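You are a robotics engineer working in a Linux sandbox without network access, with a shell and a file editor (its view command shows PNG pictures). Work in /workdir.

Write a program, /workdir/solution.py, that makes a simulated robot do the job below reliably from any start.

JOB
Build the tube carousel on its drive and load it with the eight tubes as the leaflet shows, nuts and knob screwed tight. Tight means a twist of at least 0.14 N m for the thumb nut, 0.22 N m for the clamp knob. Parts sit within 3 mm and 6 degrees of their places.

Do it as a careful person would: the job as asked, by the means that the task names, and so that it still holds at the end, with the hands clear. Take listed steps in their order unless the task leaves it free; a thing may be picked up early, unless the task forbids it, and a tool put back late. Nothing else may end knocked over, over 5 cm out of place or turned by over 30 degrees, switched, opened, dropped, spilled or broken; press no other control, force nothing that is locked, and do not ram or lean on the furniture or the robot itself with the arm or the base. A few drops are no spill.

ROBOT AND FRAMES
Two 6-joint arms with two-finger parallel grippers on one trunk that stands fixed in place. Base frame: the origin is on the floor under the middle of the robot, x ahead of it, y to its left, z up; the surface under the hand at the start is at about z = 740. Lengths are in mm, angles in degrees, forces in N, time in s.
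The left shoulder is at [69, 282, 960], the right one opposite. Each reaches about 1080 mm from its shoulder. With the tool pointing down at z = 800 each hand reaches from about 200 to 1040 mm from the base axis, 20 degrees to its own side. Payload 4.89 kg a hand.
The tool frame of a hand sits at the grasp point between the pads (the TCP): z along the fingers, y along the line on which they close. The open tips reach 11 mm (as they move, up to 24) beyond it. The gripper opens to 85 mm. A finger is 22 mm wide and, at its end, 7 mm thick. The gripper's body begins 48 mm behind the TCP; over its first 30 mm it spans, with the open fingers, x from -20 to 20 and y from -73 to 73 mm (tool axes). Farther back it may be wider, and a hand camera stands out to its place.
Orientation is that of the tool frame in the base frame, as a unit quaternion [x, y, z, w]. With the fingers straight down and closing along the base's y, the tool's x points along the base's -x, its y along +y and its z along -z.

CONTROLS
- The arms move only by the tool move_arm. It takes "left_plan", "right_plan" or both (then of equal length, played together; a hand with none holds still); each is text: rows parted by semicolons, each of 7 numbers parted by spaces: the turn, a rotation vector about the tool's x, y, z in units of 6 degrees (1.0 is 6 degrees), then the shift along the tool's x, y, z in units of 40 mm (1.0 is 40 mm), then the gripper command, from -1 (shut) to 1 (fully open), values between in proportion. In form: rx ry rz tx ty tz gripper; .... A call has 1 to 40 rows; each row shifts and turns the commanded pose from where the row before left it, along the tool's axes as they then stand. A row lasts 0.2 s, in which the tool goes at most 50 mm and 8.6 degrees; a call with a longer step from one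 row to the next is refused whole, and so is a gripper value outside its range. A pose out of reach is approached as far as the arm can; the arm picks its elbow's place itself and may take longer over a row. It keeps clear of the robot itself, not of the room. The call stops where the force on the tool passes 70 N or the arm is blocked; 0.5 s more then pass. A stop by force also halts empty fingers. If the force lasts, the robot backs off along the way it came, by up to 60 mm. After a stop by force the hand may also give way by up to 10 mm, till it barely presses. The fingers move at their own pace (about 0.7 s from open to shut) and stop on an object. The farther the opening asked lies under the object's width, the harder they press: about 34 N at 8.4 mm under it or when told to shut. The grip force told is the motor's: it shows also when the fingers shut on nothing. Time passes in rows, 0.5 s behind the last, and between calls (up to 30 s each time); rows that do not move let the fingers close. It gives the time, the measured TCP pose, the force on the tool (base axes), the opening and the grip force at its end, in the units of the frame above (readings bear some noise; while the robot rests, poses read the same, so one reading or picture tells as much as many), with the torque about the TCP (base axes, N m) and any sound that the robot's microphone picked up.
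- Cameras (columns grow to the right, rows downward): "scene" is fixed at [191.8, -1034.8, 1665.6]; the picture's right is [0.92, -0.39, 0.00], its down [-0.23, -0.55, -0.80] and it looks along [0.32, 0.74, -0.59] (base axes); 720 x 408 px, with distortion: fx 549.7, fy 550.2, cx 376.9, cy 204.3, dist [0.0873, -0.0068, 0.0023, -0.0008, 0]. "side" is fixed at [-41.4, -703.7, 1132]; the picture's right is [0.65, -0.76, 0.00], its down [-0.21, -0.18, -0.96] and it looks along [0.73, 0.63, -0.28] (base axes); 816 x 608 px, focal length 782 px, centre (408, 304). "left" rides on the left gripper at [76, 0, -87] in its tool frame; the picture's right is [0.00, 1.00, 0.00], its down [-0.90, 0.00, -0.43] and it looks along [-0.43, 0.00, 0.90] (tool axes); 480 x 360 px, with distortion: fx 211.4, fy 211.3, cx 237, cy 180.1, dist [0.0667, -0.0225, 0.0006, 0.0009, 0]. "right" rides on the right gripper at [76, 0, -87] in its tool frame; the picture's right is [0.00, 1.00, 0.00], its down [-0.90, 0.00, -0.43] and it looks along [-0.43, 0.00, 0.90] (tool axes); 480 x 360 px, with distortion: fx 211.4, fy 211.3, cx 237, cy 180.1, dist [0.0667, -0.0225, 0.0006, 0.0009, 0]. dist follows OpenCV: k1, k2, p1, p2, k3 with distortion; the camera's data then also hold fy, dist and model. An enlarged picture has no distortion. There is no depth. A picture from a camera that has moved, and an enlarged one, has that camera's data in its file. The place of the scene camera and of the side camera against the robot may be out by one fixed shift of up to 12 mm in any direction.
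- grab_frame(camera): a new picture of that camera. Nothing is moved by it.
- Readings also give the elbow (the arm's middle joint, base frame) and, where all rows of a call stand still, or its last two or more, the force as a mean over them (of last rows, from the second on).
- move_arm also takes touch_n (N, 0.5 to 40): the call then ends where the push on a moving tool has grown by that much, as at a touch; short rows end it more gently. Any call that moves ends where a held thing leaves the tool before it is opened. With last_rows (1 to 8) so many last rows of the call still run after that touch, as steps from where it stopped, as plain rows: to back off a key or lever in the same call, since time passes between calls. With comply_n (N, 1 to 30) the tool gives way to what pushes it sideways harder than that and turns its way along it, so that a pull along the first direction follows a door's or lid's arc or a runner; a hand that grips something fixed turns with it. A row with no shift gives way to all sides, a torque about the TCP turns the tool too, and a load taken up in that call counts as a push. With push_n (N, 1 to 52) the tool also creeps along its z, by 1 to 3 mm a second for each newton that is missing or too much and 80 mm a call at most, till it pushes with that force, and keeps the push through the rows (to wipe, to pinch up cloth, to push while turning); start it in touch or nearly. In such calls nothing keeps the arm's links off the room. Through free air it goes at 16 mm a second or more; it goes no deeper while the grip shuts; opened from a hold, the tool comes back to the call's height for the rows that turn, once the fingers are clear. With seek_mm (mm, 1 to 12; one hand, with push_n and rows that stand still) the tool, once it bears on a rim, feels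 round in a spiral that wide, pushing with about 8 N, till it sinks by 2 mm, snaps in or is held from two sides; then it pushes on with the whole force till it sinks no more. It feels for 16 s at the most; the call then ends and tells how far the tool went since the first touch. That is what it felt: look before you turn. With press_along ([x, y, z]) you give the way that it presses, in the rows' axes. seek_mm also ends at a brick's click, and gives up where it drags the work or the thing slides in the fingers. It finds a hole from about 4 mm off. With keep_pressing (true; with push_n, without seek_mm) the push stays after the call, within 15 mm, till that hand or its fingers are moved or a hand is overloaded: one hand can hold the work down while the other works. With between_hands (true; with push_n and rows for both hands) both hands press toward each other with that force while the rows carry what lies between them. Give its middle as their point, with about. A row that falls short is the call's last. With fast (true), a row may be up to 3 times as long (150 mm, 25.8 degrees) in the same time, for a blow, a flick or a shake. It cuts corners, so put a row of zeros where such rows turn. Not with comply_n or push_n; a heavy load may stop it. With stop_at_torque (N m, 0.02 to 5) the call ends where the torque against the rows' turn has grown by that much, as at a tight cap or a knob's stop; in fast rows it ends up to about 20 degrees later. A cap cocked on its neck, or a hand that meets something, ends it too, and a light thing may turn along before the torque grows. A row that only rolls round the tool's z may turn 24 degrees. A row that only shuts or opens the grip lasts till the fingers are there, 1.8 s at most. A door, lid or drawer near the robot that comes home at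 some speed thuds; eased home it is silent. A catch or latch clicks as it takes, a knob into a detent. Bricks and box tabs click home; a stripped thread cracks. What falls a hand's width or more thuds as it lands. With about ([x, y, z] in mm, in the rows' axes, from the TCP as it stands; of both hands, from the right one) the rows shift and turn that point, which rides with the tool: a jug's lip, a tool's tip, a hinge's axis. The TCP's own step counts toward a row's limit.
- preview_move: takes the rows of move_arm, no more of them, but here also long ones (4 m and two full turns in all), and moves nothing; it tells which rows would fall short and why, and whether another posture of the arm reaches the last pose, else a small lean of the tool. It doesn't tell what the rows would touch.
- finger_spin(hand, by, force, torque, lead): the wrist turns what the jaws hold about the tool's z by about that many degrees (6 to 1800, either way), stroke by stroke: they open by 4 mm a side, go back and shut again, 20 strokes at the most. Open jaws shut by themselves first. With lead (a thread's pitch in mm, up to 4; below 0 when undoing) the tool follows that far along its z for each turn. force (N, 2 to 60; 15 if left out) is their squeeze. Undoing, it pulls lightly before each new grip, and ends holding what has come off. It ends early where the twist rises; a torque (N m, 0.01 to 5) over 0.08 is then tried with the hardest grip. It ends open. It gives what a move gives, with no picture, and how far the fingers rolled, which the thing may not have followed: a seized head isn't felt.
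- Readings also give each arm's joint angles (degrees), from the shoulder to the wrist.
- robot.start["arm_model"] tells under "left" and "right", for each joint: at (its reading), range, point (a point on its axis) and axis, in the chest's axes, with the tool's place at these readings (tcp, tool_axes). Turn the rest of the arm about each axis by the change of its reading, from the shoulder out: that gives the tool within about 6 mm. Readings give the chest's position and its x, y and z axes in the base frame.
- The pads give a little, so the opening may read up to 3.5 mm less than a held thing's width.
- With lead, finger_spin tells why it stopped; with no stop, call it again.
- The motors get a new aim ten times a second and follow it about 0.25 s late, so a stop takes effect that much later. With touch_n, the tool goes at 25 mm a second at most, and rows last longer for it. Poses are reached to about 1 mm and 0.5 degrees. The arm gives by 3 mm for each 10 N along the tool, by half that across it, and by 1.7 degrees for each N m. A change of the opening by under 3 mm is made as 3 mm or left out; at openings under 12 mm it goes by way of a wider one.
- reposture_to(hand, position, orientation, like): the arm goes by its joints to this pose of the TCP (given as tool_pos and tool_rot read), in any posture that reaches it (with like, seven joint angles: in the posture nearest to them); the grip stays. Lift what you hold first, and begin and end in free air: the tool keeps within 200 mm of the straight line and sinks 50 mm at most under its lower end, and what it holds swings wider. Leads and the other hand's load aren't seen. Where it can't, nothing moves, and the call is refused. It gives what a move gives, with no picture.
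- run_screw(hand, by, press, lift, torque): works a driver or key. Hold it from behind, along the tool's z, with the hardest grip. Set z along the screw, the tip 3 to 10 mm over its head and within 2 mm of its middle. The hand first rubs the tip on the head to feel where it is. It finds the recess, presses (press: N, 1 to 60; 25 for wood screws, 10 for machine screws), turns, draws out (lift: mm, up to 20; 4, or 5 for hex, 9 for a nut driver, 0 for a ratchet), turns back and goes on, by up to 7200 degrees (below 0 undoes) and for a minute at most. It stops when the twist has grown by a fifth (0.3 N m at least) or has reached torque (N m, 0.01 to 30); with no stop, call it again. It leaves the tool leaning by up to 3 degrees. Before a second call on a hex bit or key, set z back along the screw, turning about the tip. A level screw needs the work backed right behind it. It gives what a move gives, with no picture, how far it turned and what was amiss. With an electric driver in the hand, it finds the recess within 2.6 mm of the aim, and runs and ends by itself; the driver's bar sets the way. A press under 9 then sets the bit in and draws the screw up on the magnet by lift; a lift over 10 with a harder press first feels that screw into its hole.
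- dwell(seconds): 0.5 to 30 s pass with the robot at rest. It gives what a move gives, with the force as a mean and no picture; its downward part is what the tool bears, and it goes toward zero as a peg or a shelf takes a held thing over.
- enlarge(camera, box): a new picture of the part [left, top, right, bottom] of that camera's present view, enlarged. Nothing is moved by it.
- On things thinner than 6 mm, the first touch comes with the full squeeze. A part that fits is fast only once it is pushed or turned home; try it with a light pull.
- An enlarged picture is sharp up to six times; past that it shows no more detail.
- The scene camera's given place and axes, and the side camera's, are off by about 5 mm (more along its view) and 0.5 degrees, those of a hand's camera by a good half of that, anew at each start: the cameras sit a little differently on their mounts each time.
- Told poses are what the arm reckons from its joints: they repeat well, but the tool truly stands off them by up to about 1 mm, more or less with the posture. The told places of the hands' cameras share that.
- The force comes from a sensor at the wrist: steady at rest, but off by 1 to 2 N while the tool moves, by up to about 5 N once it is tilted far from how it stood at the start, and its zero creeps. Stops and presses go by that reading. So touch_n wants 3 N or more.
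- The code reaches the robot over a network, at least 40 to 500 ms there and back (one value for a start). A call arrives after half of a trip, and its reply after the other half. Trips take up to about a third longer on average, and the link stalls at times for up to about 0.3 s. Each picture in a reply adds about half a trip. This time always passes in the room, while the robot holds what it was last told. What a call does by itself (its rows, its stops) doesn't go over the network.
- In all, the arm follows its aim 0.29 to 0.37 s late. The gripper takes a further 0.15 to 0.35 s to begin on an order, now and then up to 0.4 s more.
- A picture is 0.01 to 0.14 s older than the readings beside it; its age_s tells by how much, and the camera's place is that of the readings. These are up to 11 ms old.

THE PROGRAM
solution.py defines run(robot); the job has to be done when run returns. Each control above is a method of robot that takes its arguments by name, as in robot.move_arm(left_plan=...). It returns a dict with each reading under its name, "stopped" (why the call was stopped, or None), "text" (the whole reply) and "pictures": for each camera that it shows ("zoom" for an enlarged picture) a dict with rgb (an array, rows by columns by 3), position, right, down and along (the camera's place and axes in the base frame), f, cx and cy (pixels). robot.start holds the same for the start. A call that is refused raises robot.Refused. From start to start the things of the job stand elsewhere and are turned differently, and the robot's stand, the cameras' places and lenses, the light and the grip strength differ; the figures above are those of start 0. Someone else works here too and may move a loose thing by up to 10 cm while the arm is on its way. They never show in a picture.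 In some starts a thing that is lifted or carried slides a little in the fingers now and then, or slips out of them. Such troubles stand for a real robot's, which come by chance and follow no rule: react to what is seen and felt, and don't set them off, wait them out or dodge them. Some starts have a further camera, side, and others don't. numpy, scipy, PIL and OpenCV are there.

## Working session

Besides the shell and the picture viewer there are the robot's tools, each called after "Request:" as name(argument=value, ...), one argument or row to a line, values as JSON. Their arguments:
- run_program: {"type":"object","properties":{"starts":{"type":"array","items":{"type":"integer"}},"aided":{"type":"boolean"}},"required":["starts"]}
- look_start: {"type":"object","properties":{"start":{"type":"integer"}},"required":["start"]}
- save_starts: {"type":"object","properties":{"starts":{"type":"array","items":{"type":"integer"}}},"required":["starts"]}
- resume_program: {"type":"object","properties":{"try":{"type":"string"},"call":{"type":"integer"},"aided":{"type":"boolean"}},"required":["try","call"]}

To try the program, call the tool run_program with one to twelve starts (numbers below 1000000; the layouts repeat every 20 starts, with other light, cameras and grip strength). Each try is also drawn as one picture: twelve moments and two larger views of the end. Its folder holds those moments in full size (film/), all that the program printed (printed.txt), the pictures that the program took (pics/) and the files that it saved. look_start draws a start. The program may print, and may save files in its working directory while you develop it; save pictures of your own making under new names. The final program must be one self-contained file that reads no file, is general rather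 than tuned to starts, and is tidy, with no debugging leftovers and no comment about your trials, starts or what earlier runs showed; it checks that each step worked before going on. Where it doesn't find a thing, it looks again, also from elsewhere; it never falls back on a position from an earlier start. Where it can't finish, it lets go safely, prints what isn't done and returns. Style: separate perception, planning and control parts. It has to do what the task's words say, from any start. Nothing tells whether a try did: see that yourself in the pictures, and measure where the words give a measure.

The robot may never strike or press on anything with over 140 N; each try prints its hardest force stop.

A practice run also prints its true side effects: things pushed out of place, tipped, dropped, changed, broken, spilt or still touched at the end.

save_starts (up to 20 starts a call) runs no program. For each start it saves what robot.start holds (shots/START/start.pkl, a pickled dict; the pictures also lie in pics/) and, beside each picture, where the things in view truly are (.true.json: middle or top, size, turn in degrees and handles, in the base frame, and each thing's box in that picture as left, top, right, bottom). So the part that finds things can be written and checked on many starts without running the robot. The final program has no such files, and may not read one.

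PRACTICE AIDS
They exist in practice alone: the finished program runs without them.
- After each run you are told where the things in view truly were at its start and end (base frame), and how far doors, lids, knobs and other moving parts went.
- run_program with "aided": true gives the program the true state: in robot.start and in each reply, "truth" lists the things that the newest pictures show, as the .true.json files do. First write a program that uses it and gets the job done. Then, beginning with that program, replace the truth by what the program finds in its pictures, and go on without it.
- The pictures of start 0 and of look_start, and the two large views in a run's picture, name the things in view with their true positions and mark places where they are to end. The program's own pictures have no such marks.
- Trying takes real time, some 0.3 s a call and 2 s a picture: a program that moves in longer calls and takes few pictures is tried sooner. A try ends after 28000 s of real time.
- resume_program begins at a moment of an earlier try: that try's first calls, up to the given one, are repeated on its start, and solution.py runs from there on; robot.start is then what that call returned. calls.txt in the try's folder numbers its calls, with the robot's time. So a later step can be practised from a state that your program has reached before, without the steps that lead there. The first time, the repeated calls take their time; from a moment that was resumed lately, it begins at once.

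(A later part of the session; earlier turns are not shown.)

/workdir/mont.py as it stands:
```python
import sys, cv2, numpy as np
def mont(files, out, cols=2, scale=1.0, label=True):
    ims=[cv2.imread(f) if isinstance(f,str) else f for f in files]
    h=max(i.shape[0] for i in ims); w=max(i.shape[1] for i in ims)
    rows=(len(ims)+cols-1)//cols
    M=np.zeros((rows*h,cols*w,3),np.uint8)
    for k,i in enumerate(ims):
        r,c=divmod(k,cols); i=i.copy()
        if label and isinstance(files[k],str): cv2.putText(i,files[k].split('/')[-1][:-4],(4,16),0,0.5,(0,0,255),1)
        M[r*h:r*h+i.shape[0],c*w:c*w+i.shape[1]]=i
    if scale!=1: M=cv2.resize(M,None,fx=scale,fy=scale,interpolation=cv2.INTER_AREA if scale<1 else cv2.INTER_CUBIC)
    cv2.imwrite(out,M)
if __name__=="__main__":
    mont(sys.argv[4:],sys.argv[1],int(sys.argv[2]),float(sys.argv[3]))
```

Request:
run_program(
  starts=[0,1,7,8],
  aided=true,
)

```text
start 0: the program ran to its end; ended at 996 s after 467 calls; force stops 0; side effects: none; picture: runs/014_start0/film.png
truly, at the start (base frame, mm): thrust ring middle [506.0, -94.0, 746.0], turned -76.0 degrees; lower disc middle [642.0, 231.0, 772.0], turned -94.0 degrees; upper disc middle [693.0, -253.0, 751.0], turned -90.0 degrees; spacer middle [764.0, 434.0, 760.0], turned 144.0 degrees; spacer middle [946.0, 157.0, 760.0], turned 164.0 degrees; spacer middle [712.0, 436.0, 760.0], turned -96.0 degrees; spacer middle [931.0, 347.0, 760.0], turned -76.0 degrees; cream-capped saline tube middle [805.0, 300.0, 794.0], turned -90.0 degrees; cream-capped saline tube middle [853.0, 250.0, 794.0], turned -90.0 degrees; blue-capped broth tube middle [805.0, 200.0, 794.0], turned -90.0 degrees; blue-capped broth tube middle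 [853.0, 150.0, 794.0], turned -90.0 degrees; blue-capped broth tube middle [805.0, 250.0, 794.0], turned -90.0 degrees; blue-capped broth tube middle [853.0, 300.0, 794.0], turned -90.0 degrees; cream-capped saline tube middle [853.0, 200.0, 794.0], turned -90.0 degrees; cream-capped saline tube middle [805.0, 150.0, 794.0], turned -90.0 degrees; thumb nut middle [440.0, -33.0, 747.0], turned 14.0 degrees
truly, at the end (base frame, mm): thrust ring middle [664.0, -10.0, 782.0], turned -63.0 degrees; lower disc middle [664.0, -10.0, 820.0], turned -89.0 degrees; upper disc middle [665.0, -10.0, 847.0], turned -88.0 degrees; spacer middle [630.0, -47.0, 816.0], turned 129.0 degrees; spacer middle [628.0, 25.0, 816.0], turned -149.0 degrees; spacer middle [701.0, -45.0, 816.0], turned -169.0 degrees; spacer middle [699.0, 26.0, 816.0], turned -14.0 degrees; cream-capped saline tube middle [805.0, 300.0, 794.0], turned -90.0 degrees; cream-capped saline tube middle [853.0, 250.0, 794.0], turned -90.0 degrees; blue-capped broth tube middle [805.0, 200.0, 794.0], turned -90.0 degrees; blue-capped broth tube middle [853.0, 150.0, 794.0], turned -90.0 degrees; blue-capped broth tube middle [805.0, 250.0, 794.0], turned -90.0 degrees; blue-capped broth tube middle [853.0, 300.0, 794.0], turned -90.0 degrees; cream-capped saline tube middle [853.0, 200.0, 794.0], turned -90.0 degrees; cream-capped saline tube middle [805.0, 150.0, 794.0], turned -90.0 degrees; thumb nut middle [699.0, 26.0, 847.0], turned -16.0 degrees
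Trying again: the spacer doesn't go into its place.
Trying again: the thumb nut slipped out of the fingers.
Trying again: the thumb nut doesn't go into its place.
Trying again: the fingers closed to 24.0 mm, not on the thumb nut.
Trying again: the fingers closed to 24.0 mm, not on the thumb nut.
Trying again: the fingers closed to 24.0 mm, not on the thumb nut.
Trying again: the fingers closed to 24.0 mm, not on the thumb nut.
Stopped: the fingers closed to 24.0 mm, not on the thumb nut. Not fitted: 1 x thumb nut, 1 x clamp knob, 4 x blue-capped tube, 4 x cream-capped tube.

start 1: the program ran to its end; ended at 1326 s after 564 calls; force stops 0; side effects: none; picture: runs/014_start1/film.png
truly, at the start (base frame, mm): thrust ring middle [425.0, 25.0, 746.0], turned -40.0 degrees; lower disc middle [660.0, 285.0, 772.0], turned -101.0 degrees; upper disc middle [697.0, -173.0, 751.0], turned -91.0 degrees; spacer middle [514.0, -19.0, 760.0], turned 47.0 degrees; spacer middle [995.0, 331.0, 760.0], turned -46.0 degrees; spacer middle [594.0, 422.0, 760.0], turned 50.0 degrees; spacer middle [702.0, 555.0, 760.0], turned -98.0 degrees; cream-capped saline tube middle [805.0, 350.0, 794.0], turned -90.0 degrees; cream-capped saline tube middle [853.0, 300.0, 794.0], turned -90.0 degrees; blue-capped broth tube middle [805.0, 250.0, 794.0], turned -90.0 degrees; blue-capped broth tube middle [853.0, 200.0, 794.0], turned -90.0 degrees; blue-capped broth tube middle [805.0, 300.0, 794.0], turned -90.0 degrees; blue-capped broth tube middle [853.0, 350.0, 794.0], turned -90.0 degrees; cream-capped saline tube middle [853.0, 250.0, 794.0], turned -90.0 degrees; cream-capped saline tube middle [805.0, 200.0, 794.0], turned -90.0 degrees; thumb nut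 middle [561.0, -45.0, 747.0], turned 22.0 degrees
truly, at the end (base frame, mm): thrust ring middle [664.0, 40.0, 782.0], turned -32.0 degrees; lower disc middle [664.0, 40.0, 820.0], turned -91.0 degrees; upper disc middle [664.0, 41.0, 847.0], turned -91.0 degrees; spacer middle [700.0, 76.0, 816.0], turned 53.0 degrees; spacer middle [700.0, 5.0, 816.0], turned -107.0 degrees; spacer middle [629.0, 6.0, 816.0], turned 52.0 degrees; spacer middle [629.0, 76.0, 816.0], turned -159.0 degrees; cream-capped saline tube middle [525.0, -60.0, 790.0], turned -120.0 degrees; cream-capped saline tube middle [853.0, 300.0, 794.0], turned -90.0 degrees; blue-capped broth tube middle [693.0, 108.0, 842.0], turned -60.0 degrees; blue-capped broth tube middle [733.0, 68.0, 842.0], turned -60.0 degrees; blue-capped broth tube middle [637.0, 109.0, 842.0], turned -150.0 degrees; blue-capped broth tube middle [595.0, 69.0, 842.0], turned -150.0 degrees; cream-capped saline tube middle [484.0, 19.0, 790.0], turned -75.0 degrees; cream-capped saline tube middle [606.0, -121.0, 790.0], turned -120.0 degrees; thumb nut middle [700.0, 75.0, 847.0], turned 5.0 degrees
Left for later: the thumb nut isn't where it was seen.
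Trying again: the cream-capped tube isn't in the fingers as it should be.
Trying again: the left hand has no clear way to [805. 350. 890.].
Trying again: the cream-capped tube isn't in the fingers as it should be.
Trying again: the left hand has no clear way to [853. 250. 890.].
Trying again: the cream-capped tube isn't in the fingers as it should be.
Stopped: the left hand has no clear way to [853. 300. 890.]. Not fitted: 4 x cream-capped tube.

start 7: the program ran to its end; ended at 1627 s after 833 calls; force stops 0; side effects: none; picture: runs/014_start7/film.png
truly, at the start (base frame, mm): thrust ring middle [527.0, 112.0, 746.0], turned 135.0 degrees; lower disc middle [666.0, 254.0, 772.0], turned -90.0 degrees; upper disc middle [715.0, -150.0, 751.0], turned -81.0 degrees; spacer middle [925.0, 435.0, 760.0], turned -80.0 degrees; spacer middle [793.0, 123.0, 760.0], turned 21.0 degrees; spacer middle [646.0, 386.0, 760.0], turned -119.0 degrees; spacer middle [451.0, 88.0, 760.0], turned -106.0 degrees; cream-capped saline tube middle [805.0, 350.0, 794.0], turned -90.0 degrees; cream-capped saline tube middle [853.0, 300.0, 794.0], turned -90.0 degrees; blue-capped broth tube middle [805.0, 250.0, 794.0], turned -90.0 degrees; blue-capped broth tube middle [853.0, 200.0, 794.0], turned -90.0 degrees; blue-capped broth tube middle [805.0, 300.0, 794.0], turned -90.0 degrees; blue-capped broth tube middle [853.0, 350.0, 794.0], turned -90.0 degrees; cream-capped saline tube middle [853.0, 250.0, 794.0], turned -90.0 degrees; cream-capped saline tube middle [805.0, 200.0, 794.0], turned -90.0 degrees; thumb nut middle [757.0, 73.0, 747.0], turned 54.0 degrees
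truly, at the end (base frame, mm): thrust ring middle [665.0, 40.0, 782.0], turned 137.0 degrees; lower disc middle [664.0, 40.0, 820.0], turned -91.0 degrees; upper disc middle [664.0, 40.0, 847.0], turned -91.0 degrees; spacer middle [628.0, 5.0, 816.0], turned -79.0 degrees; spacer middle [700.0, 75.0, 816.0], turned 84.0 degrees; spacer middle [629.0, 76.0, 816.0], turned -147.0 degrees; spacer middle [699.0, 4.0, 816.0], turned -89.0 degrees; cream-capped saline tube middle [805.0, 350.0, 794.0], turned -90.0 degrees; cream-capped saline tube middle [853.0, 300.0, 794.0], turned -90.0 degrees; blue-capped broth tube middle [805.0, 250.0, 794.0], turned -90.0 degrees; blue-capped broth tube middle [853.0, 200.0, 794.0], turned -90.0 degrees; blue-capped broth tube middle [805.0, 300.0, 794.0], turned -90.0 degrees; blue-capped broth tube middle [853.0, 350.0, 794.0], turned -90.0 degrees; cream-capped saline tube middle [853.0, 250.0, 794.0], turned -90.0 degrees; cream-capped saline tube middle [805.0, 200.0, 794.0], turned -90.0 degrees; thumb nut middle [629.0, 76.0, 847.0], turned -164.0 degrees
Trying again: the spacer doesn't go into its place.
Trying again: the spacer isn't where it was seen.
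Trying again: the thumb nut doesn't sit in its place.
Trying again: the thumb nut slipped out of the fingers.
Trying again: no thumb nut is to be seen.
Trying again: no thumb nut is to be seen.
Trying again: no thumb nut is to be seen.
Trying again: no thumb nut is to be seen.
Trying again: no thumb nut is to be seen.
Stopped: no thumb nut is to be seen. Not fitted: 1 x thumb nut, 1 x clamp knob, 4 x blue-capped tube, 4 x cream-capped tube.

start 8: the program ran to its end; ended at 1294 s after 709 calls; force stops 0; side effects: none; picture: runs/014_start8/film.png
truly, at the start (base frame, mm): thrust ring middle [457.0, -117.0, 746.0], turned 56.0 degrees; lower disc middle [636.0, 206.0, 772.0], turned -90.0 degrees; upper disc middle [699.0, -195.0, 751.0], turned -83.0 degrees; spacer middle [649.0, 388.0, 760.0], turned 31.0 degrees; spacer middle [555.0, 368.0, 760.0], turned 26.0 degrees; spacer middle [447.0, 300.0, 760.0], turned 29.0 degrees; spacer middle [974.0, 71.0, 760.0], turned -56.0 degrees; cream-capped saline tube middle [805.0, 300.0, 794.0], turned -90.0 degrees; cream-capped saline tube middle [853.0, 250.0, 794.0], turned -90.0 degrees; blue-capped broth tube middle [805.0, 200.0, 794.0], turned -90.0 degrees; blue-capped broth tube middle [853.0, 150.0, 794.0], turned -90.0 degrees; blue-capped broth tube middle [805.0, 250.0, 794.0], turned -90.0 degrees; blue-capped broth tube middle [853.0, 300.0, 794.0], turned -90.0 degrees; cream-capped saline tube middle [853.0, 200.0, 794.0], turned -90.0 degrees; cream-capped saline tube middle [805.0, 150.0, 794.0], turned -90.0 degrees; thumb nut middle [486.0, 0.0, 747.0], turned -141.0 degrees
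truly, at the end (base frame, mm): thrust ring middle [664.0, -10.0, 782.0], turned 76.0 degrees; lower disc middle [664.0, -10.0, 820.0], turned -90.0 degrees; upper disc middle [664.0, -10.0, 847.0], turned -91.0 degrees; spacer middle [628.0, -45.0, 816.0], turned 30.0 degrees; spacer middle [699.0, -45.0, 816.0], turned -34.0 degrees; spacer middle [699.0, 26.0, 816.0], turned 42.0 degrees; spacer middle [629.0, 26.0, 816.0], turned -12.0 degrees; cream-capped saline tube middle [805.0, 300.0, 794.0], turned -90.0 degrees; cream-capped saline tube middle [853.0, 250.0, 794.0], turned -90.0 degrees; blue-capped broth tube middle [805.0, 200.0, 794.0], turned -90.0 degrees; blue-capped broth tube middle [853.0, 150.0, 794.0], turned -90.0 degrees; blue-capped broth tube middle [805.0, 250.0, 794.0], turned -90.0 degrees; blue-capped broth tube middle [853.0, 300.0, 794.0], turned -90.0 degrees; cream-capped saline tube middle [853.0, 200.0, 794.0], turned -90.0 degrees; cream-capped saline tube middle [805.0, 150.0, 794.0], turned -90.0 degrees; thumb nut middle [699.0, -45.0, 847.0], turned -167.0 degrees
Trying again: the thrust ring slipped out of the fingers.
Trying again: the upper disc slipped out of the fingers.
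Trying again: the thumb nut slipped out of the fingers.
Trying again: no thumb nut is to be seen.
Trying again: no thumb nut is to be seen.
Trying again: no thumb nut is to be seen.
Trying again: no thumb nut is to be seen.
Trying again: no thumb nut is to be seen.
Stopped: no thumb nut is to be seen. Not fitted: 1 x thumb nut, 1 x clamp knob, 4 x blue-capped tube, 4 x cream-capped tube.
```

```bash
cd /workdir && ls && wc -l src/*.py && cat build.sh && cat dev_tail.py && cat devlib.py
```

```text
build.sh
cal0.pkl
dev_tail.py
devlib.py
exp.py
explib.py
explib2.py
geo.py
last.sh
leaf.pkl
mkexp.sh
mont.py
pics
runs
shots
solution.py
src
start0
t10.py
t11.py
t12.py
t13.py
t2.py
t3.py
t4.py
t5.py
t6.py
t7.py
t8.py
t9.py
t_col.py
t_geo.py
view
  157 src/00_geometry.py
   89 src/05_things.py
   54 src/07_body.py
  191 src/10_edges.py
  232 src/20_shapes.py
  232 src/30_planning.py
  153 src/40_control.py
  156 src/45_scout.py
  210 src/50_job.py
 1474 total
#!/bin/bash
cd /workdir; cat src/*.py > solution.py; [ "$1" = dev ] && cat dev_tail.py >> solution.py; [ -n "$2" ] && cat $2 >> solution.py; python3 -c "import solution" && wc -l solution.py


# ---------------- development tracer ----------------
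import pickle as _pk, time as _time, traceback as _tb, os as _os
np.set_printoptions(precision=2, suppress=True, linewidth=200)
_T = {'n': 0, 'clock': 0.0, 'file': None, 'log': [], 'k': 0, 'cpu': 0}
def _tr(*a):
    _T['file'].write('%d %.0f ' % (_T['n'], _T['clock']) + ' '.join(str(x) for x in a) + '\n'); _T['file'].flush()
class _Rec:
    def __init__(s, robot): s._r = robot; s.start = robot.start; s.Refused = robot.Refused
    def __getattr__(s, name):
        f = getattr(s._r, name)
        def call(**kw):
            r = f(**kw); _T['n'] += 1; _T['clock'] = r.get('clock', _T['clock'])
            rec = {k: v for k, v in r.items() if k != 'pictures'}
            rec['pictures'] = {c: {**{k: v for k, v in p.items() if k != 'rgb'}, 'jpg': cv2.imencode('.jpg', np.asarray(p['rgb']), [1, 97])[1]} for c, p in (r.get('pictures') or {}).items()}
            _T['log'].append((name, kw, rec))
            if name != 'enlarge':
                h = kw.get('hand') or ('left' if 'left_plan' in kw else 'right')
                known = ('tool_pos', 'tool_rot', 'force', 'ft_torque', 'width', 'joint', 'elbow', 'chest', 'clock', 'truth')
                extra = [l[:200] for l in r['text'].split('\n') if l and not any(k in l.split(':')[0] for k in known)]
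                R = Rotation.from_quat(r[h + '_tool_rot']).as_matrix()
                _tr('   ', name[:4], h[0], len(kw.get(h + '_plan', '').split(';')), {k: v for k, v in kw.items() if 'plan' not in k and k not in ('hand', 'press_along')} or '', r[h + '_tool_pos'], 'q6', r[h + '_joint angles'][-1], 'tilt %.0f' % angle_between(R[:, 2], -Z), 'F', r[h + '_force'], 'w', r[h + '_width'], r[h + '_finger_force'], extra or '')
            return r
        return call
def _overlay(view, shape, s, tag):
    im = view.rgb[:, :, ::-1].copy(); o = shape(s.pose.local(view.camera.p)).placed(s.pose)
    for u, ok in zip(view.project(o.points), view.sees(o.points)):
        if np.all(np.abs(u) < 5000): cv2.circle(im, tuple(int(round(a * 16)) for a in u), 12, (0, 255, 0) if ok else (0, 0, 255), -1, cv2.LINE_AA, 4)
    cv2.putText(im, '%d %s q%.2f v%.2f' % (_T['n'], tag, s.quality, s.visible), (4, 14), 0, .5, (0, 255, 255), 1)
    _T['log'].append(('overlay', (_T['n'], tag), cv2.imencode('.jpg', im, [1, 88])[1]))
_locate, _in_grip, _part_shape, _calibrate, _plan = locate, locate_in_grip, part_shape, calibrate, plan_transfer
def part_shape(kind):
    f = _part_shape(kind); f.kind = kind; return f
def locate(view, shape, guess, reach, turns=None):
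    s = _locate(view, shape, guess, reach, turns); kind = getattr(shape, 'kind', None); tag = kind.name if kind else shape.__name__
    if shape is not screw_shape: _tr('  locate', tag, s.pose.p, 'moved', (s.pose.p - guess.p)[:2], 'yaw %.2f q%.2f v%.2f' % (s.pose.yaw, s.quality, s.visible), 'col %.2f' % colour_share(view, kind, s.pose) if kind else '')
    _overlay(view, shape, s, tag); return s
def locate_in_grip(view, kind, guess):
    s = _in_grip(view, kind, guess)
    _tr('  in grip', kind.name, 'shift', s.pose.p - guess.p, 'turn', guess.turn_to(s.pose), 'in tool', view.tool.local(s.pose.p), 'q%.2f v%.2f' % (s.quality, s.visible))
    _overlay(view, part_shape(kind), s, 'grip ' + kind.name); return s
def calibrate(screws, drive):
    m, d, e = _calibrate(screws, drive); _tr('  calibrate', len(screws), CAMERA.local(m.p), CAMERA.turn_to(m), d.p, 'yaw %.2f err %.3f' % (d.yaw, e)); return m, d, e
def plan_transfer(part, berths, solids):
    p = _plan(part, berths, solids)
    _tr(' plan', part.kind.name, part.pose.p, p and (p.side, 'tilt %.0f' % angle_between(p.grip.axis, -Z), p.lift, 'cost %.0f' % p.cost, p.berth.pose.p)); return p
def _wrap(cls, name):
    f = getattr(cls, name)
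    def g(self, *a, **k):
        _tr(name.upper(), *[x.name if isinstance(x, Kind) else x.kind.name if isinstance(x, Part) else x.pose.p if isinstance(x, Berth) else '' for x in a])
        try: return f(self, *a, **k)
        except Setback as e:
            if not getattr(e, 'told', 0): _tr('SETBACK', e); e.told = 1
            raise
    setattr(cls, name, g)
for _c, _n in ((Job, 'install'), (Job, 'put'), (Job, 'lower'), (Job, 'screw_down'), (Job, 'confirm'), (Job, 'regroup'), (Job, 'set_aside'), (Scout, 'scan'), (Scout, 'take_stock'), (Hand, 'seek')): _wrap(_c, _n)
_run = run
def run(robot):
    _T['file'] = open('trace.txt', 'w'); t0 = _time.time()
    try: _run(_Rec(robot))
    except Exception: _tr(_tb.format_exc()); raise
    finally:
        _tr('END real %.0f cpu %.0f' % (_time.time() - t0, _time.process_time()))
        _pk.dump(({k: v for k, v in robot.start.items()}, _T['log']), open('rec.pkl', 'wb'))
import pickle, glob, json, time
for _f in sorted(glob.glob('/workdir/src/*.py')): exec(compile(open(_f).read(),_f,'exec'))
from mont import mont
np.set_printoptions(precision=2,suppress=True,linewidth=200)
MOUNT=Pose([76.2,0,-86.6],Rotation.from_matrix(np.array([[0,1,0],[-0.9026,0,-0.4305],[-0.4305,0,0.9026]]).T).as_matrix())
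def tool_of(x):
    p=x[3]; R=np.array([p['right'],p['down'],p['along']]).T; U,_,Vt=np.linalg.svd(R); return Pose(p['position'],U@Vt)@MOUNT.inverse()
def draw(v,o,scale=1,im=None,col=(0,255,0)):
    if im is None: im=cv2.resize(v.rgb[:,:,::-1],None,fx=scale,fy=scale,interpolation=cv2.INTER_CUBIC)
    for u in (v.project(o.points)+0.5)*scale-0.5:
        if np.all(np.abs(u)<5000): cv2.circle(im,tuple(int(round(a*16)) for a in u),10,col,-1,cv2.LINE_AA,4)
    return im
def show(v,shape,pose,scale=1,im=None,col=(0,255,0)): return draw(v,shape(pose.local(v.camera.p)).placed(pose),scale,im,col)
def survey_log(s): return pickle.load(open(f'/workdir/runs/{"012" if s<10 else "013"}_start{s}/log.pkl','rb'))
def grid(im,step=40,scale=1):
    im=im.copy()
    for x in range(0,int(im.shape[1]/scale),step): cv2.line(im,(int(x*scale),0),(int(x*scale),8),(0,0,255)); cv2.putText(im,str(x),(int(x*scale),18),0,.35,(0,0,255))
    for y in range(0,int(im.shape[0]/scale),step): cv2.line(im,(0,int(y*scale)),(8,int(y*scale)),(0,0,255)); cv2.putText(im,str(y),(8,int(y*scale)+4),0,.35,(0,0,255))
    return im
def truth(s):
    T={}
    for f in glob.glob(f'/workdir/shots/{s%20}/pics/*.true.json'):
        j=json.load(open(f))
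        for t in (j['things'] if isinstance(j,dict) else j): T[(t['name'],*t['centre'])]=t
    return list(T.values())
CAL={'left':MOUNT.nudged([.66,-1.07,1.1,.16,.12,.18]),'right':MOUNT.nudged([1.49,-1.14,-1.,0.2,0.19,0.06])}
def wire(v,solids,scale=1,im=None,col=(0,255,0)):
    if im is None: im=cv2.resize(v.rgb[:,:,::-1],None,fx=scale,fy=scale,interpolation=cv2.INTER_CUBIC)
    for s in solids:
        h=cv2.convexHull(np.clip((v.project(s.hull())+.5)*scale,-20000,20000).astype(np.int32)); cv2.polylines(im,[h],True,col,1)
    return im
def oldlog(run): return pickle.load(open(f'/workdir/runs/{run}/log.pkl','rb'))
import sys
def views(s):
    L=survey_log(s); W={}
    for x in L: W.setdefault(x[1],table_colour(x[3]['rgb']))
    return {(x[1],x[0]):View(x[3],tool_of(x),MOUNT,W[x[1]]) for x in L}
KN={'thrust ring':RING,'lower disc':LOWER_DISC,'spacer':SPACER,'upper disc':UPPER_DISC,'thumb nut':NUT,'clamp knob':KNOB,'blue-capped broth tube':BLUE_TUBE,'cream-capped saline tube':CREAM_TUBE}
def true_bench(s):
    b=Bench(); TT=truth(s)
    T=np.mean([t['centre'] for t in TT if 'tube' in t['name']],0); T[2]=740
    b.rack=Pose(T); b.drive=Pose(T-(165,235,0))
    b.leaflet=upright(*pickle.load(open('/workdir/leaf.pkl','rb'))[s%20])
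    b.loose=[Part(KN[t['name']],upright([*t['centre'][:2],t['foot_top_z'][0]],t['yaw'])) for t in TT if t['name'] in KN]
    return b
```

```bash
cd /workdir && cat src/00_geometry.py src/05_things.py src/07_body.py
```

```text
"""Builds the tube carousel on its drive and loads it with the eight tubes.

The file runs from geometry and the things of the job through perception, planning and control to the
job itself. Lengths are in mm, angles in degrees, forces in N, all in the robot's base frame.
"""
from contextlib import suppress
from dataclasses import dataclass, replace
from functools import lru_cache
from itertools import product

import cv2
import numpy as np
from scipy.optimize import least_squares
from scipy.spatial.transform import Rotation

# ======================================================================================
# GEOMETRY
# ======================================================================================

X, Y, Z = np.eye(3)


def unit(v):
    v = np.asarray(v, float)
    return v / np.maximum(np.linalg.norm(v, axis=-1, keepdims=True), 1e-9)


def turn(axis, degrees=1.0):
    return cv2.Rodrigues(np.radians(degrees) * np.asarray(axis, float))[0]


def heading(degrees):
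    a = np.radians(degrees)
    return np.stack([np.cos(a), np.sin(a), np.zeros_like(a)], -1)


def bearing(v):
    return float(np.degrees(np.arctan2(v[1], v[0])))


def wrap(degrees, period=360.0):
    return (degrees + period / 2) % period - period / 2


def angle_between(a, b):
    return float(np.degrees(np.arccos(np.clip(unit(a) @ unit(b), -1, 1))))


def swing(a, b):
    """The shortest turn that takes direction a to direction b, as a rotation vector."""
    return unit(np.cross(a, b)) * angle_between(a, b)


def flat_distance(a, b):
    return float(np.hypot(a[0] - b[0], a[1] - b[1]))


def at_height(p, z):
    return np.array([p[0], p[1], z], float)


class Pose:
    """A rigid frame: origin p and axes R (columns)."""

    def __init__(self, p=(0, 0, 0), R=None):
        self.p = np.array(p, float)
        self.R = np.eye(3) if R is None else np.array(R, float)

    def __matmul__(self, other):
        return Pose(self.p + self.R @ other.p, self.R @ other.R)

    def inverse(self):
        return Pose(-self.R.T @ self.p, self.R.T)

    def apply(self, points):
        return np.asarray(points, float) @ self.R.T + self.p

    def local(self, points):
        return (np.asarray(points, float) - self.p) @ self.R

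    def shifted(self, by):
        return Pose(self.p + by, self.R)

    def nudged(self, step):
        """Shifted by step[:3] and turned by the rotation vector step[3:6], in its own axes."""
        return self @ Pose(step[:3], turn(step[3:6]))

    def turn_to(self, other):
        return Rotation.from_matrix(self.R.T @ other.R).as_rotvec(degrees=True)

    @property
    def axis(self):
        return self.R[:, 2]

    @property
    def yaw(self):
        return bearing(self.R[:, 0])


def upright(p, yaw=0.0):
    return Pose(p, turn(Z, yaw))


def pointing_down(yaw=0.0):
    """Tool axes with the fingers down; at yaw 0 the camera is on the robot's side and looks ahead."""
    return turn(Z, yaw) @ np.diag([-1.0, 1.0, -1.0])


class Solid:
    """A box (half has three sizes) or a cylinder (half is its radius and half its height) about a pose."""

    def __init__(self, pose, half):
        self.pose, self.half, self.round = pose, np.array(half, float), len(half) == 2

    def placed(self, pose):
        return Solid(pose @ self.pose, self.half)

    def distance(self, points):
        q = np.abs(self.pose.local(points))
        if self.round:
            q = np.stack([np.hypot(q[..., 0], q[..., 1]), q[..., 2]], -1)
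        q = q - self.half
        return np.linalg.norm(np.maximum(q, 0), axis=-1) + np.minimum(q.max(-1), 0)

    def blocks(self, eye, points):
        """For each point, whether the solid stands between it and the eye."""
        start = self.pose.local(eye)
        ray = self.pose.local(points) - start + 1e-9
        flat = slice(2 if self.round else 0, 3)
        half = self.half[1:] if self.round else self.half
        bounds = (np.array([-half, half])[:, None] - start[flat]) / ray[:, flat]
        enter, leave = bounds.min(0).max(1), bounds.max(0).min(1)
        if self.round:
            power = (ray[:, :2] ** 2).sum(1)
            nearest = -(ray[:, :2] @ start[:2]) / power
            spread = np.sqrt(np.maximum(nearest ** 2 - (start[:2] @ start[:2] - self.half[0] ** 2) / power, 0))
            enter, leave = np.maximum(enter, nearest - spread), np.minimum(leave, nearest + spread)
        return np.maximum(enter, 0) < np.minimum(leave, 1)

    def hull(self, spacing=np.inf):
        """Points on its surface: those that span it, and more if they are to lie closer than spacing."""
        ticks = [np.linspace(-h, h, int(2 * h / spacing) + 2) for h in self.half]
        if self.round:
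            rim = self.half[0] * heading(np.linspace(0, 360, 10 + int(self.half[0] / 2), endpoint=False))
            return self.pose.apply(np.concatenate([rim + z * Z for z in ticks[1]]))
        grid = np.stack(np.meshgrid(*ticks), -1).reshape(-1, 3)
        return self.pose.apply(grid[np.isclose(np.abs(grid), self.half).any(1)])


def box(low, high):
    return Solid(Pose(np.add(low, high) / 2), np.subtract(high, low) / 2)


def cylinder(radius, low, high, centre=(0, 0)):
    return Solid(Pose(at_height(centre, (low + high) / 2)), (radius, (high - low) / 2))


# ======================================================================================
# THE THINGS OF THE JOB
# ======================================================================================

TABLE = 740.0
AXIS = np.zeros((1, 3))
STUDS = 50 * heading(45 + 90 * np.arange(4.0))
POCKETS = 74 * heading(22.5 + 45 * np.arange(8.0))
SCREWS = np.array([[x, y, 8.3] for x in (-63, 63) for y in (-68, 68)])
RACK_PLACES = np.array([[x, y, 4] for x in (-24, 24) for y in (-75, -25, 25, 75)])
SHAFT_TOP, STUD_TOP = 132.0, 115.0                  # above the table, on the drive


@dataclass(frozen=True, eq=False)
class Kind:
    """A kind of part. Its frame has the origin in the middle of the underside and z along its axis."""
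    name: str
    colour: str
    radius: float
    height: float
    solids: tuple
    seat: float             # how high above the table its underside ends up
    entry: float            # how high the underside is when it first meets what it goes on or into
    grip_width: float
    grip_level: float       # the fingers close on the axis at this level ...
    grip_depth: float       # ... and this far beyond the TCP,
    floor: float = 0.0      # their tips staying above this level
    squeeze: float = 12.0   # by how much less than its width the jaws are asked to open
    period: float = 0.0     # the turn after which it looks the same; 0 for a round part
    glide: float = 0.0      # how far it slides down by itself, where the hand can't follow
    thread: float = 0.0     # length of thread that it runs down
    pitch: float = 0.0
    torque: float = 0.0     # N m to tighten it with


RING = Kind("thrust ring", "brass", 22, 12, (cylinder(22, 0, 12),), seat=36, entry=SHAFT_TOP,
            grip_width=44, grip_level=6, grip_depth=18, glide=28)
LOWER_DISC = Kind("lower disc", "black", 90, 64,
                  (cylinder(90, 0, 8), cylinder(16, 8, 48), *(cylinder(3, 8, 67, s) for s in STUDS)),
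                  seat=48, entry=SHAFT_TOP, grip_width=32, grip_level=33, grip_depth=14, floor=8, period=90)
SPACER = Kind("spacer", "orange", 9, 40, (cylinder(9, 0, 40),), seat=56, entry=STUD_TOP,
              grip_width=18, grip_level=26, grip_depth=14, squeeze=9)
UPPER_DISC = Kind("upper disc", "grey", 90, 22, (cylinder(90, 0, 4), cylinder(16, 4, 22)), seat=96,
                  entry=SHAFT_TOP, grip_width=32, grip_level=13, grip_depth=16, floor=4, period=90)
NUT = Kind("thumb nut", "brass", 11, 14, (cylinder(11, 0, 14),), seat=100, entry=STUD_TOP,
           grip_width=21.5, grip_level=8, grip_depth=18, squeeze=9, thread=6, pitch=1.0, torque=0.2)
KNOB = Kind("clamp knob", "red", 20, 22, (cylinder(20, 0, 22),), seat=118, entry=SHAFT_TOP,
            grip_width=39.5, grip_level=13, grip_depth=14, thread=7.5, pitch=1.25, torque=0.32)
BLUE_TUBE, CREAM_TUBE = (
    Kind(f"{colour}-capped tube", colour, 9, 100, (cylinder(9, 0, 100),), seat=52, entry=100,
         grip_width=18.3, grip_level=88, grip_depth=13, squeeze=6) for colour in ("blue", "cream"))
TUBES = (BLUE_TUBE, CREAM_TUBE)

# The leaflet's steps: which parts go where on the carousel. With the drive's arrow pointing along -x,
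# the blue caps fill the half on the +y side.
STEPS = {RING: AXIS, LOWER_DISC: AXIS, SPACER: STUDS, UPPER_DISC: AXIS, NUT: STUDS, KNOB: AXIS,
         BLUE_TUBE: POCKETS[:4], CREAM_TUBE: POCKETS[4:]}


@dataclass(eq=False)
class Part:
    kind: Kind
    pose: Pose

    @property
    def middle(self):
        return self.pose.apply(self.kind.height / 2 * Z)

    @property
    def standing(self):
        return self.pose.axis[2] > 0.9

    def solids(self):
        return [solid.placed(self.pose) for solid in self.kind.solids]


# The fixtures, each in its own frame on the table. The drive's arrow points along its -x.
DRIVE_SOLIDS = (box((-70, -75, 0), (70, 75, 9)), box((-104, -15, 0), (-66, 15, 10)), cylinder(56, 0, 36),
                cylinder(8.5, 36, 88), cylinder(4, 88, SHAFT_TOP))
RACK_SOLIDS = (box((-45, -99, 0), (45, 99, 35)), box((-45, -110, 0), (45, 110, 4)))
LEAFLET_SHEET = Pose((0, 0, 2), turn(Y, -60))       # x runs up the sheet from the middle of its foot
LEAFLET_SOLIDS = (box((0, -213, -6), (307, 213, 4)).placed(LEAFLET_SHEET), box((0, -210, 0), (195, 210, 3)),
                  box((80, -150, 0), (195, 150, 130)))
# The rack is screwed to the bench, so the walls and the stores along them stand fixed in its frame.
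WALL_SOLIDS = (box((206, -1500, -50), (400, 1500, 1500)), box((-1500, 362, -50), (400, 600, 1500)),
               box((75, -1500, 0), (210, -620, 110)))
TABLE_EDGES = (-605, -920)                          # front and right, in the rack's frame


# ======================================================================================
# THE ROBOT'S BODY
# ======================================================================================

SIDES = {"left": 1, "right": -1}
WIDE_OPEN = 85.0
PAD_HALF = 11.0
CAMERA = Pose((76.2, 0, -86.6), turn(Y, -25.5) @ turn(Z, 90))        # nominal, in the tool's frame
ROLL_LIMIT = 170.0
UPPER_ARM, FOREARM = 425.0, 392.0
HOUSING = np.array([[0, 0, -100, 39], [0, 0, -130, 41], [0, 0, -160, 43], [0, 0, -195, 46], [80, 0, -101, 27],
                    [55, 0, -118, 22], [-42, 0, -100, 22]], float)   # balls: middle and radius


def tip_reach(opening):
    """How far the finger tips lie beyond the TCP."""
    return 23.7 - 12.7 * ((opening - 15) / 70) ** 2


def gripper_solids(opening):
    """The pads, the links behind them and the palm, in the tool's frame."""
    tip, inner = tip_reach(opening), opening / 2
    finger = [((-PAD_HALF, inner, tip - 20), (PAD_HALF, inner + 7.5, tip)),
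              ((-PAD_HALF, inner, tip - 38), (PAD_HALF, inner + 13, tip - 20)),
              ((-15, inner + 1, tip - 56), (15, inner + 30, tip - 38)),
              ((-20, 10, -95), (20, 62 + opening / 6.5, tip - 56))]
    mirrored = [((a[0], -b[1], a[2]), (b[0], -a[1], b[2])) for a, b in finger]
    return [box(*corners) for corners in finger + mirrored] + [box((-20, -38, -95), (20, 38, -48))]


class Arm:
    """Where an arm's joints lie for a pose of its tool, with the elbow up."""

    def __init__(self, side, tool):
        sign = SIDES[side]
        shoulder = np.array([60, 420 * sign, 960.0])
        wrist = tool.p - 242 * tool.axis
        span = max(flat_distance(wrist, shoulder), 135.0)
        self.bearing = bearing(wrist - shoulder) + sign * np.degrees(np.arcsin(134 / span))
        inward = heading(self.bearing - 90 * sign)
        outward = sign * unit(np.cross(inward, tool.axis))
        self.roll = np.degrees(np.arctan2(-outward @ tool.R[:, 1], -outward @ tool.R[:, 0]))
        end = wrist - 100 * outward - 127 * inward
        length, ahead = np.linalg.norm(end - shoulder), unit(end - shoulder)
        self.stretch = length / (UPPER_ARM + FOREARM)
        self.possible = (0.27 < self.stretch < 0.98 and span > 240 and abs(self.roll) < ROLL_LIMIT
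                         and abs(inward @ tool.axis) < 0.88)
        along = min((UPPER_ARM ** 2 - FOREARM ** 2 + length ** 2) / (2 * length), UPPER_ARM)
        self.elbow = shoulder + along * ahead + np.sqrt(UPPER_ARM ** 2 - along ** 2) * sign * np.cross(inward, ahead)
        joints = np.array([wrist, wrist - 100 * outward, end + 63 * inward, end, self.elbow])
        forearm = np.linspace(end, self.elbow, 8)[1:-1]
        self.balls = np.concatenate([np.c_[joints, [62, 62, 55, 62, 70]], np.c_[forearm, [45] * 6]])
```

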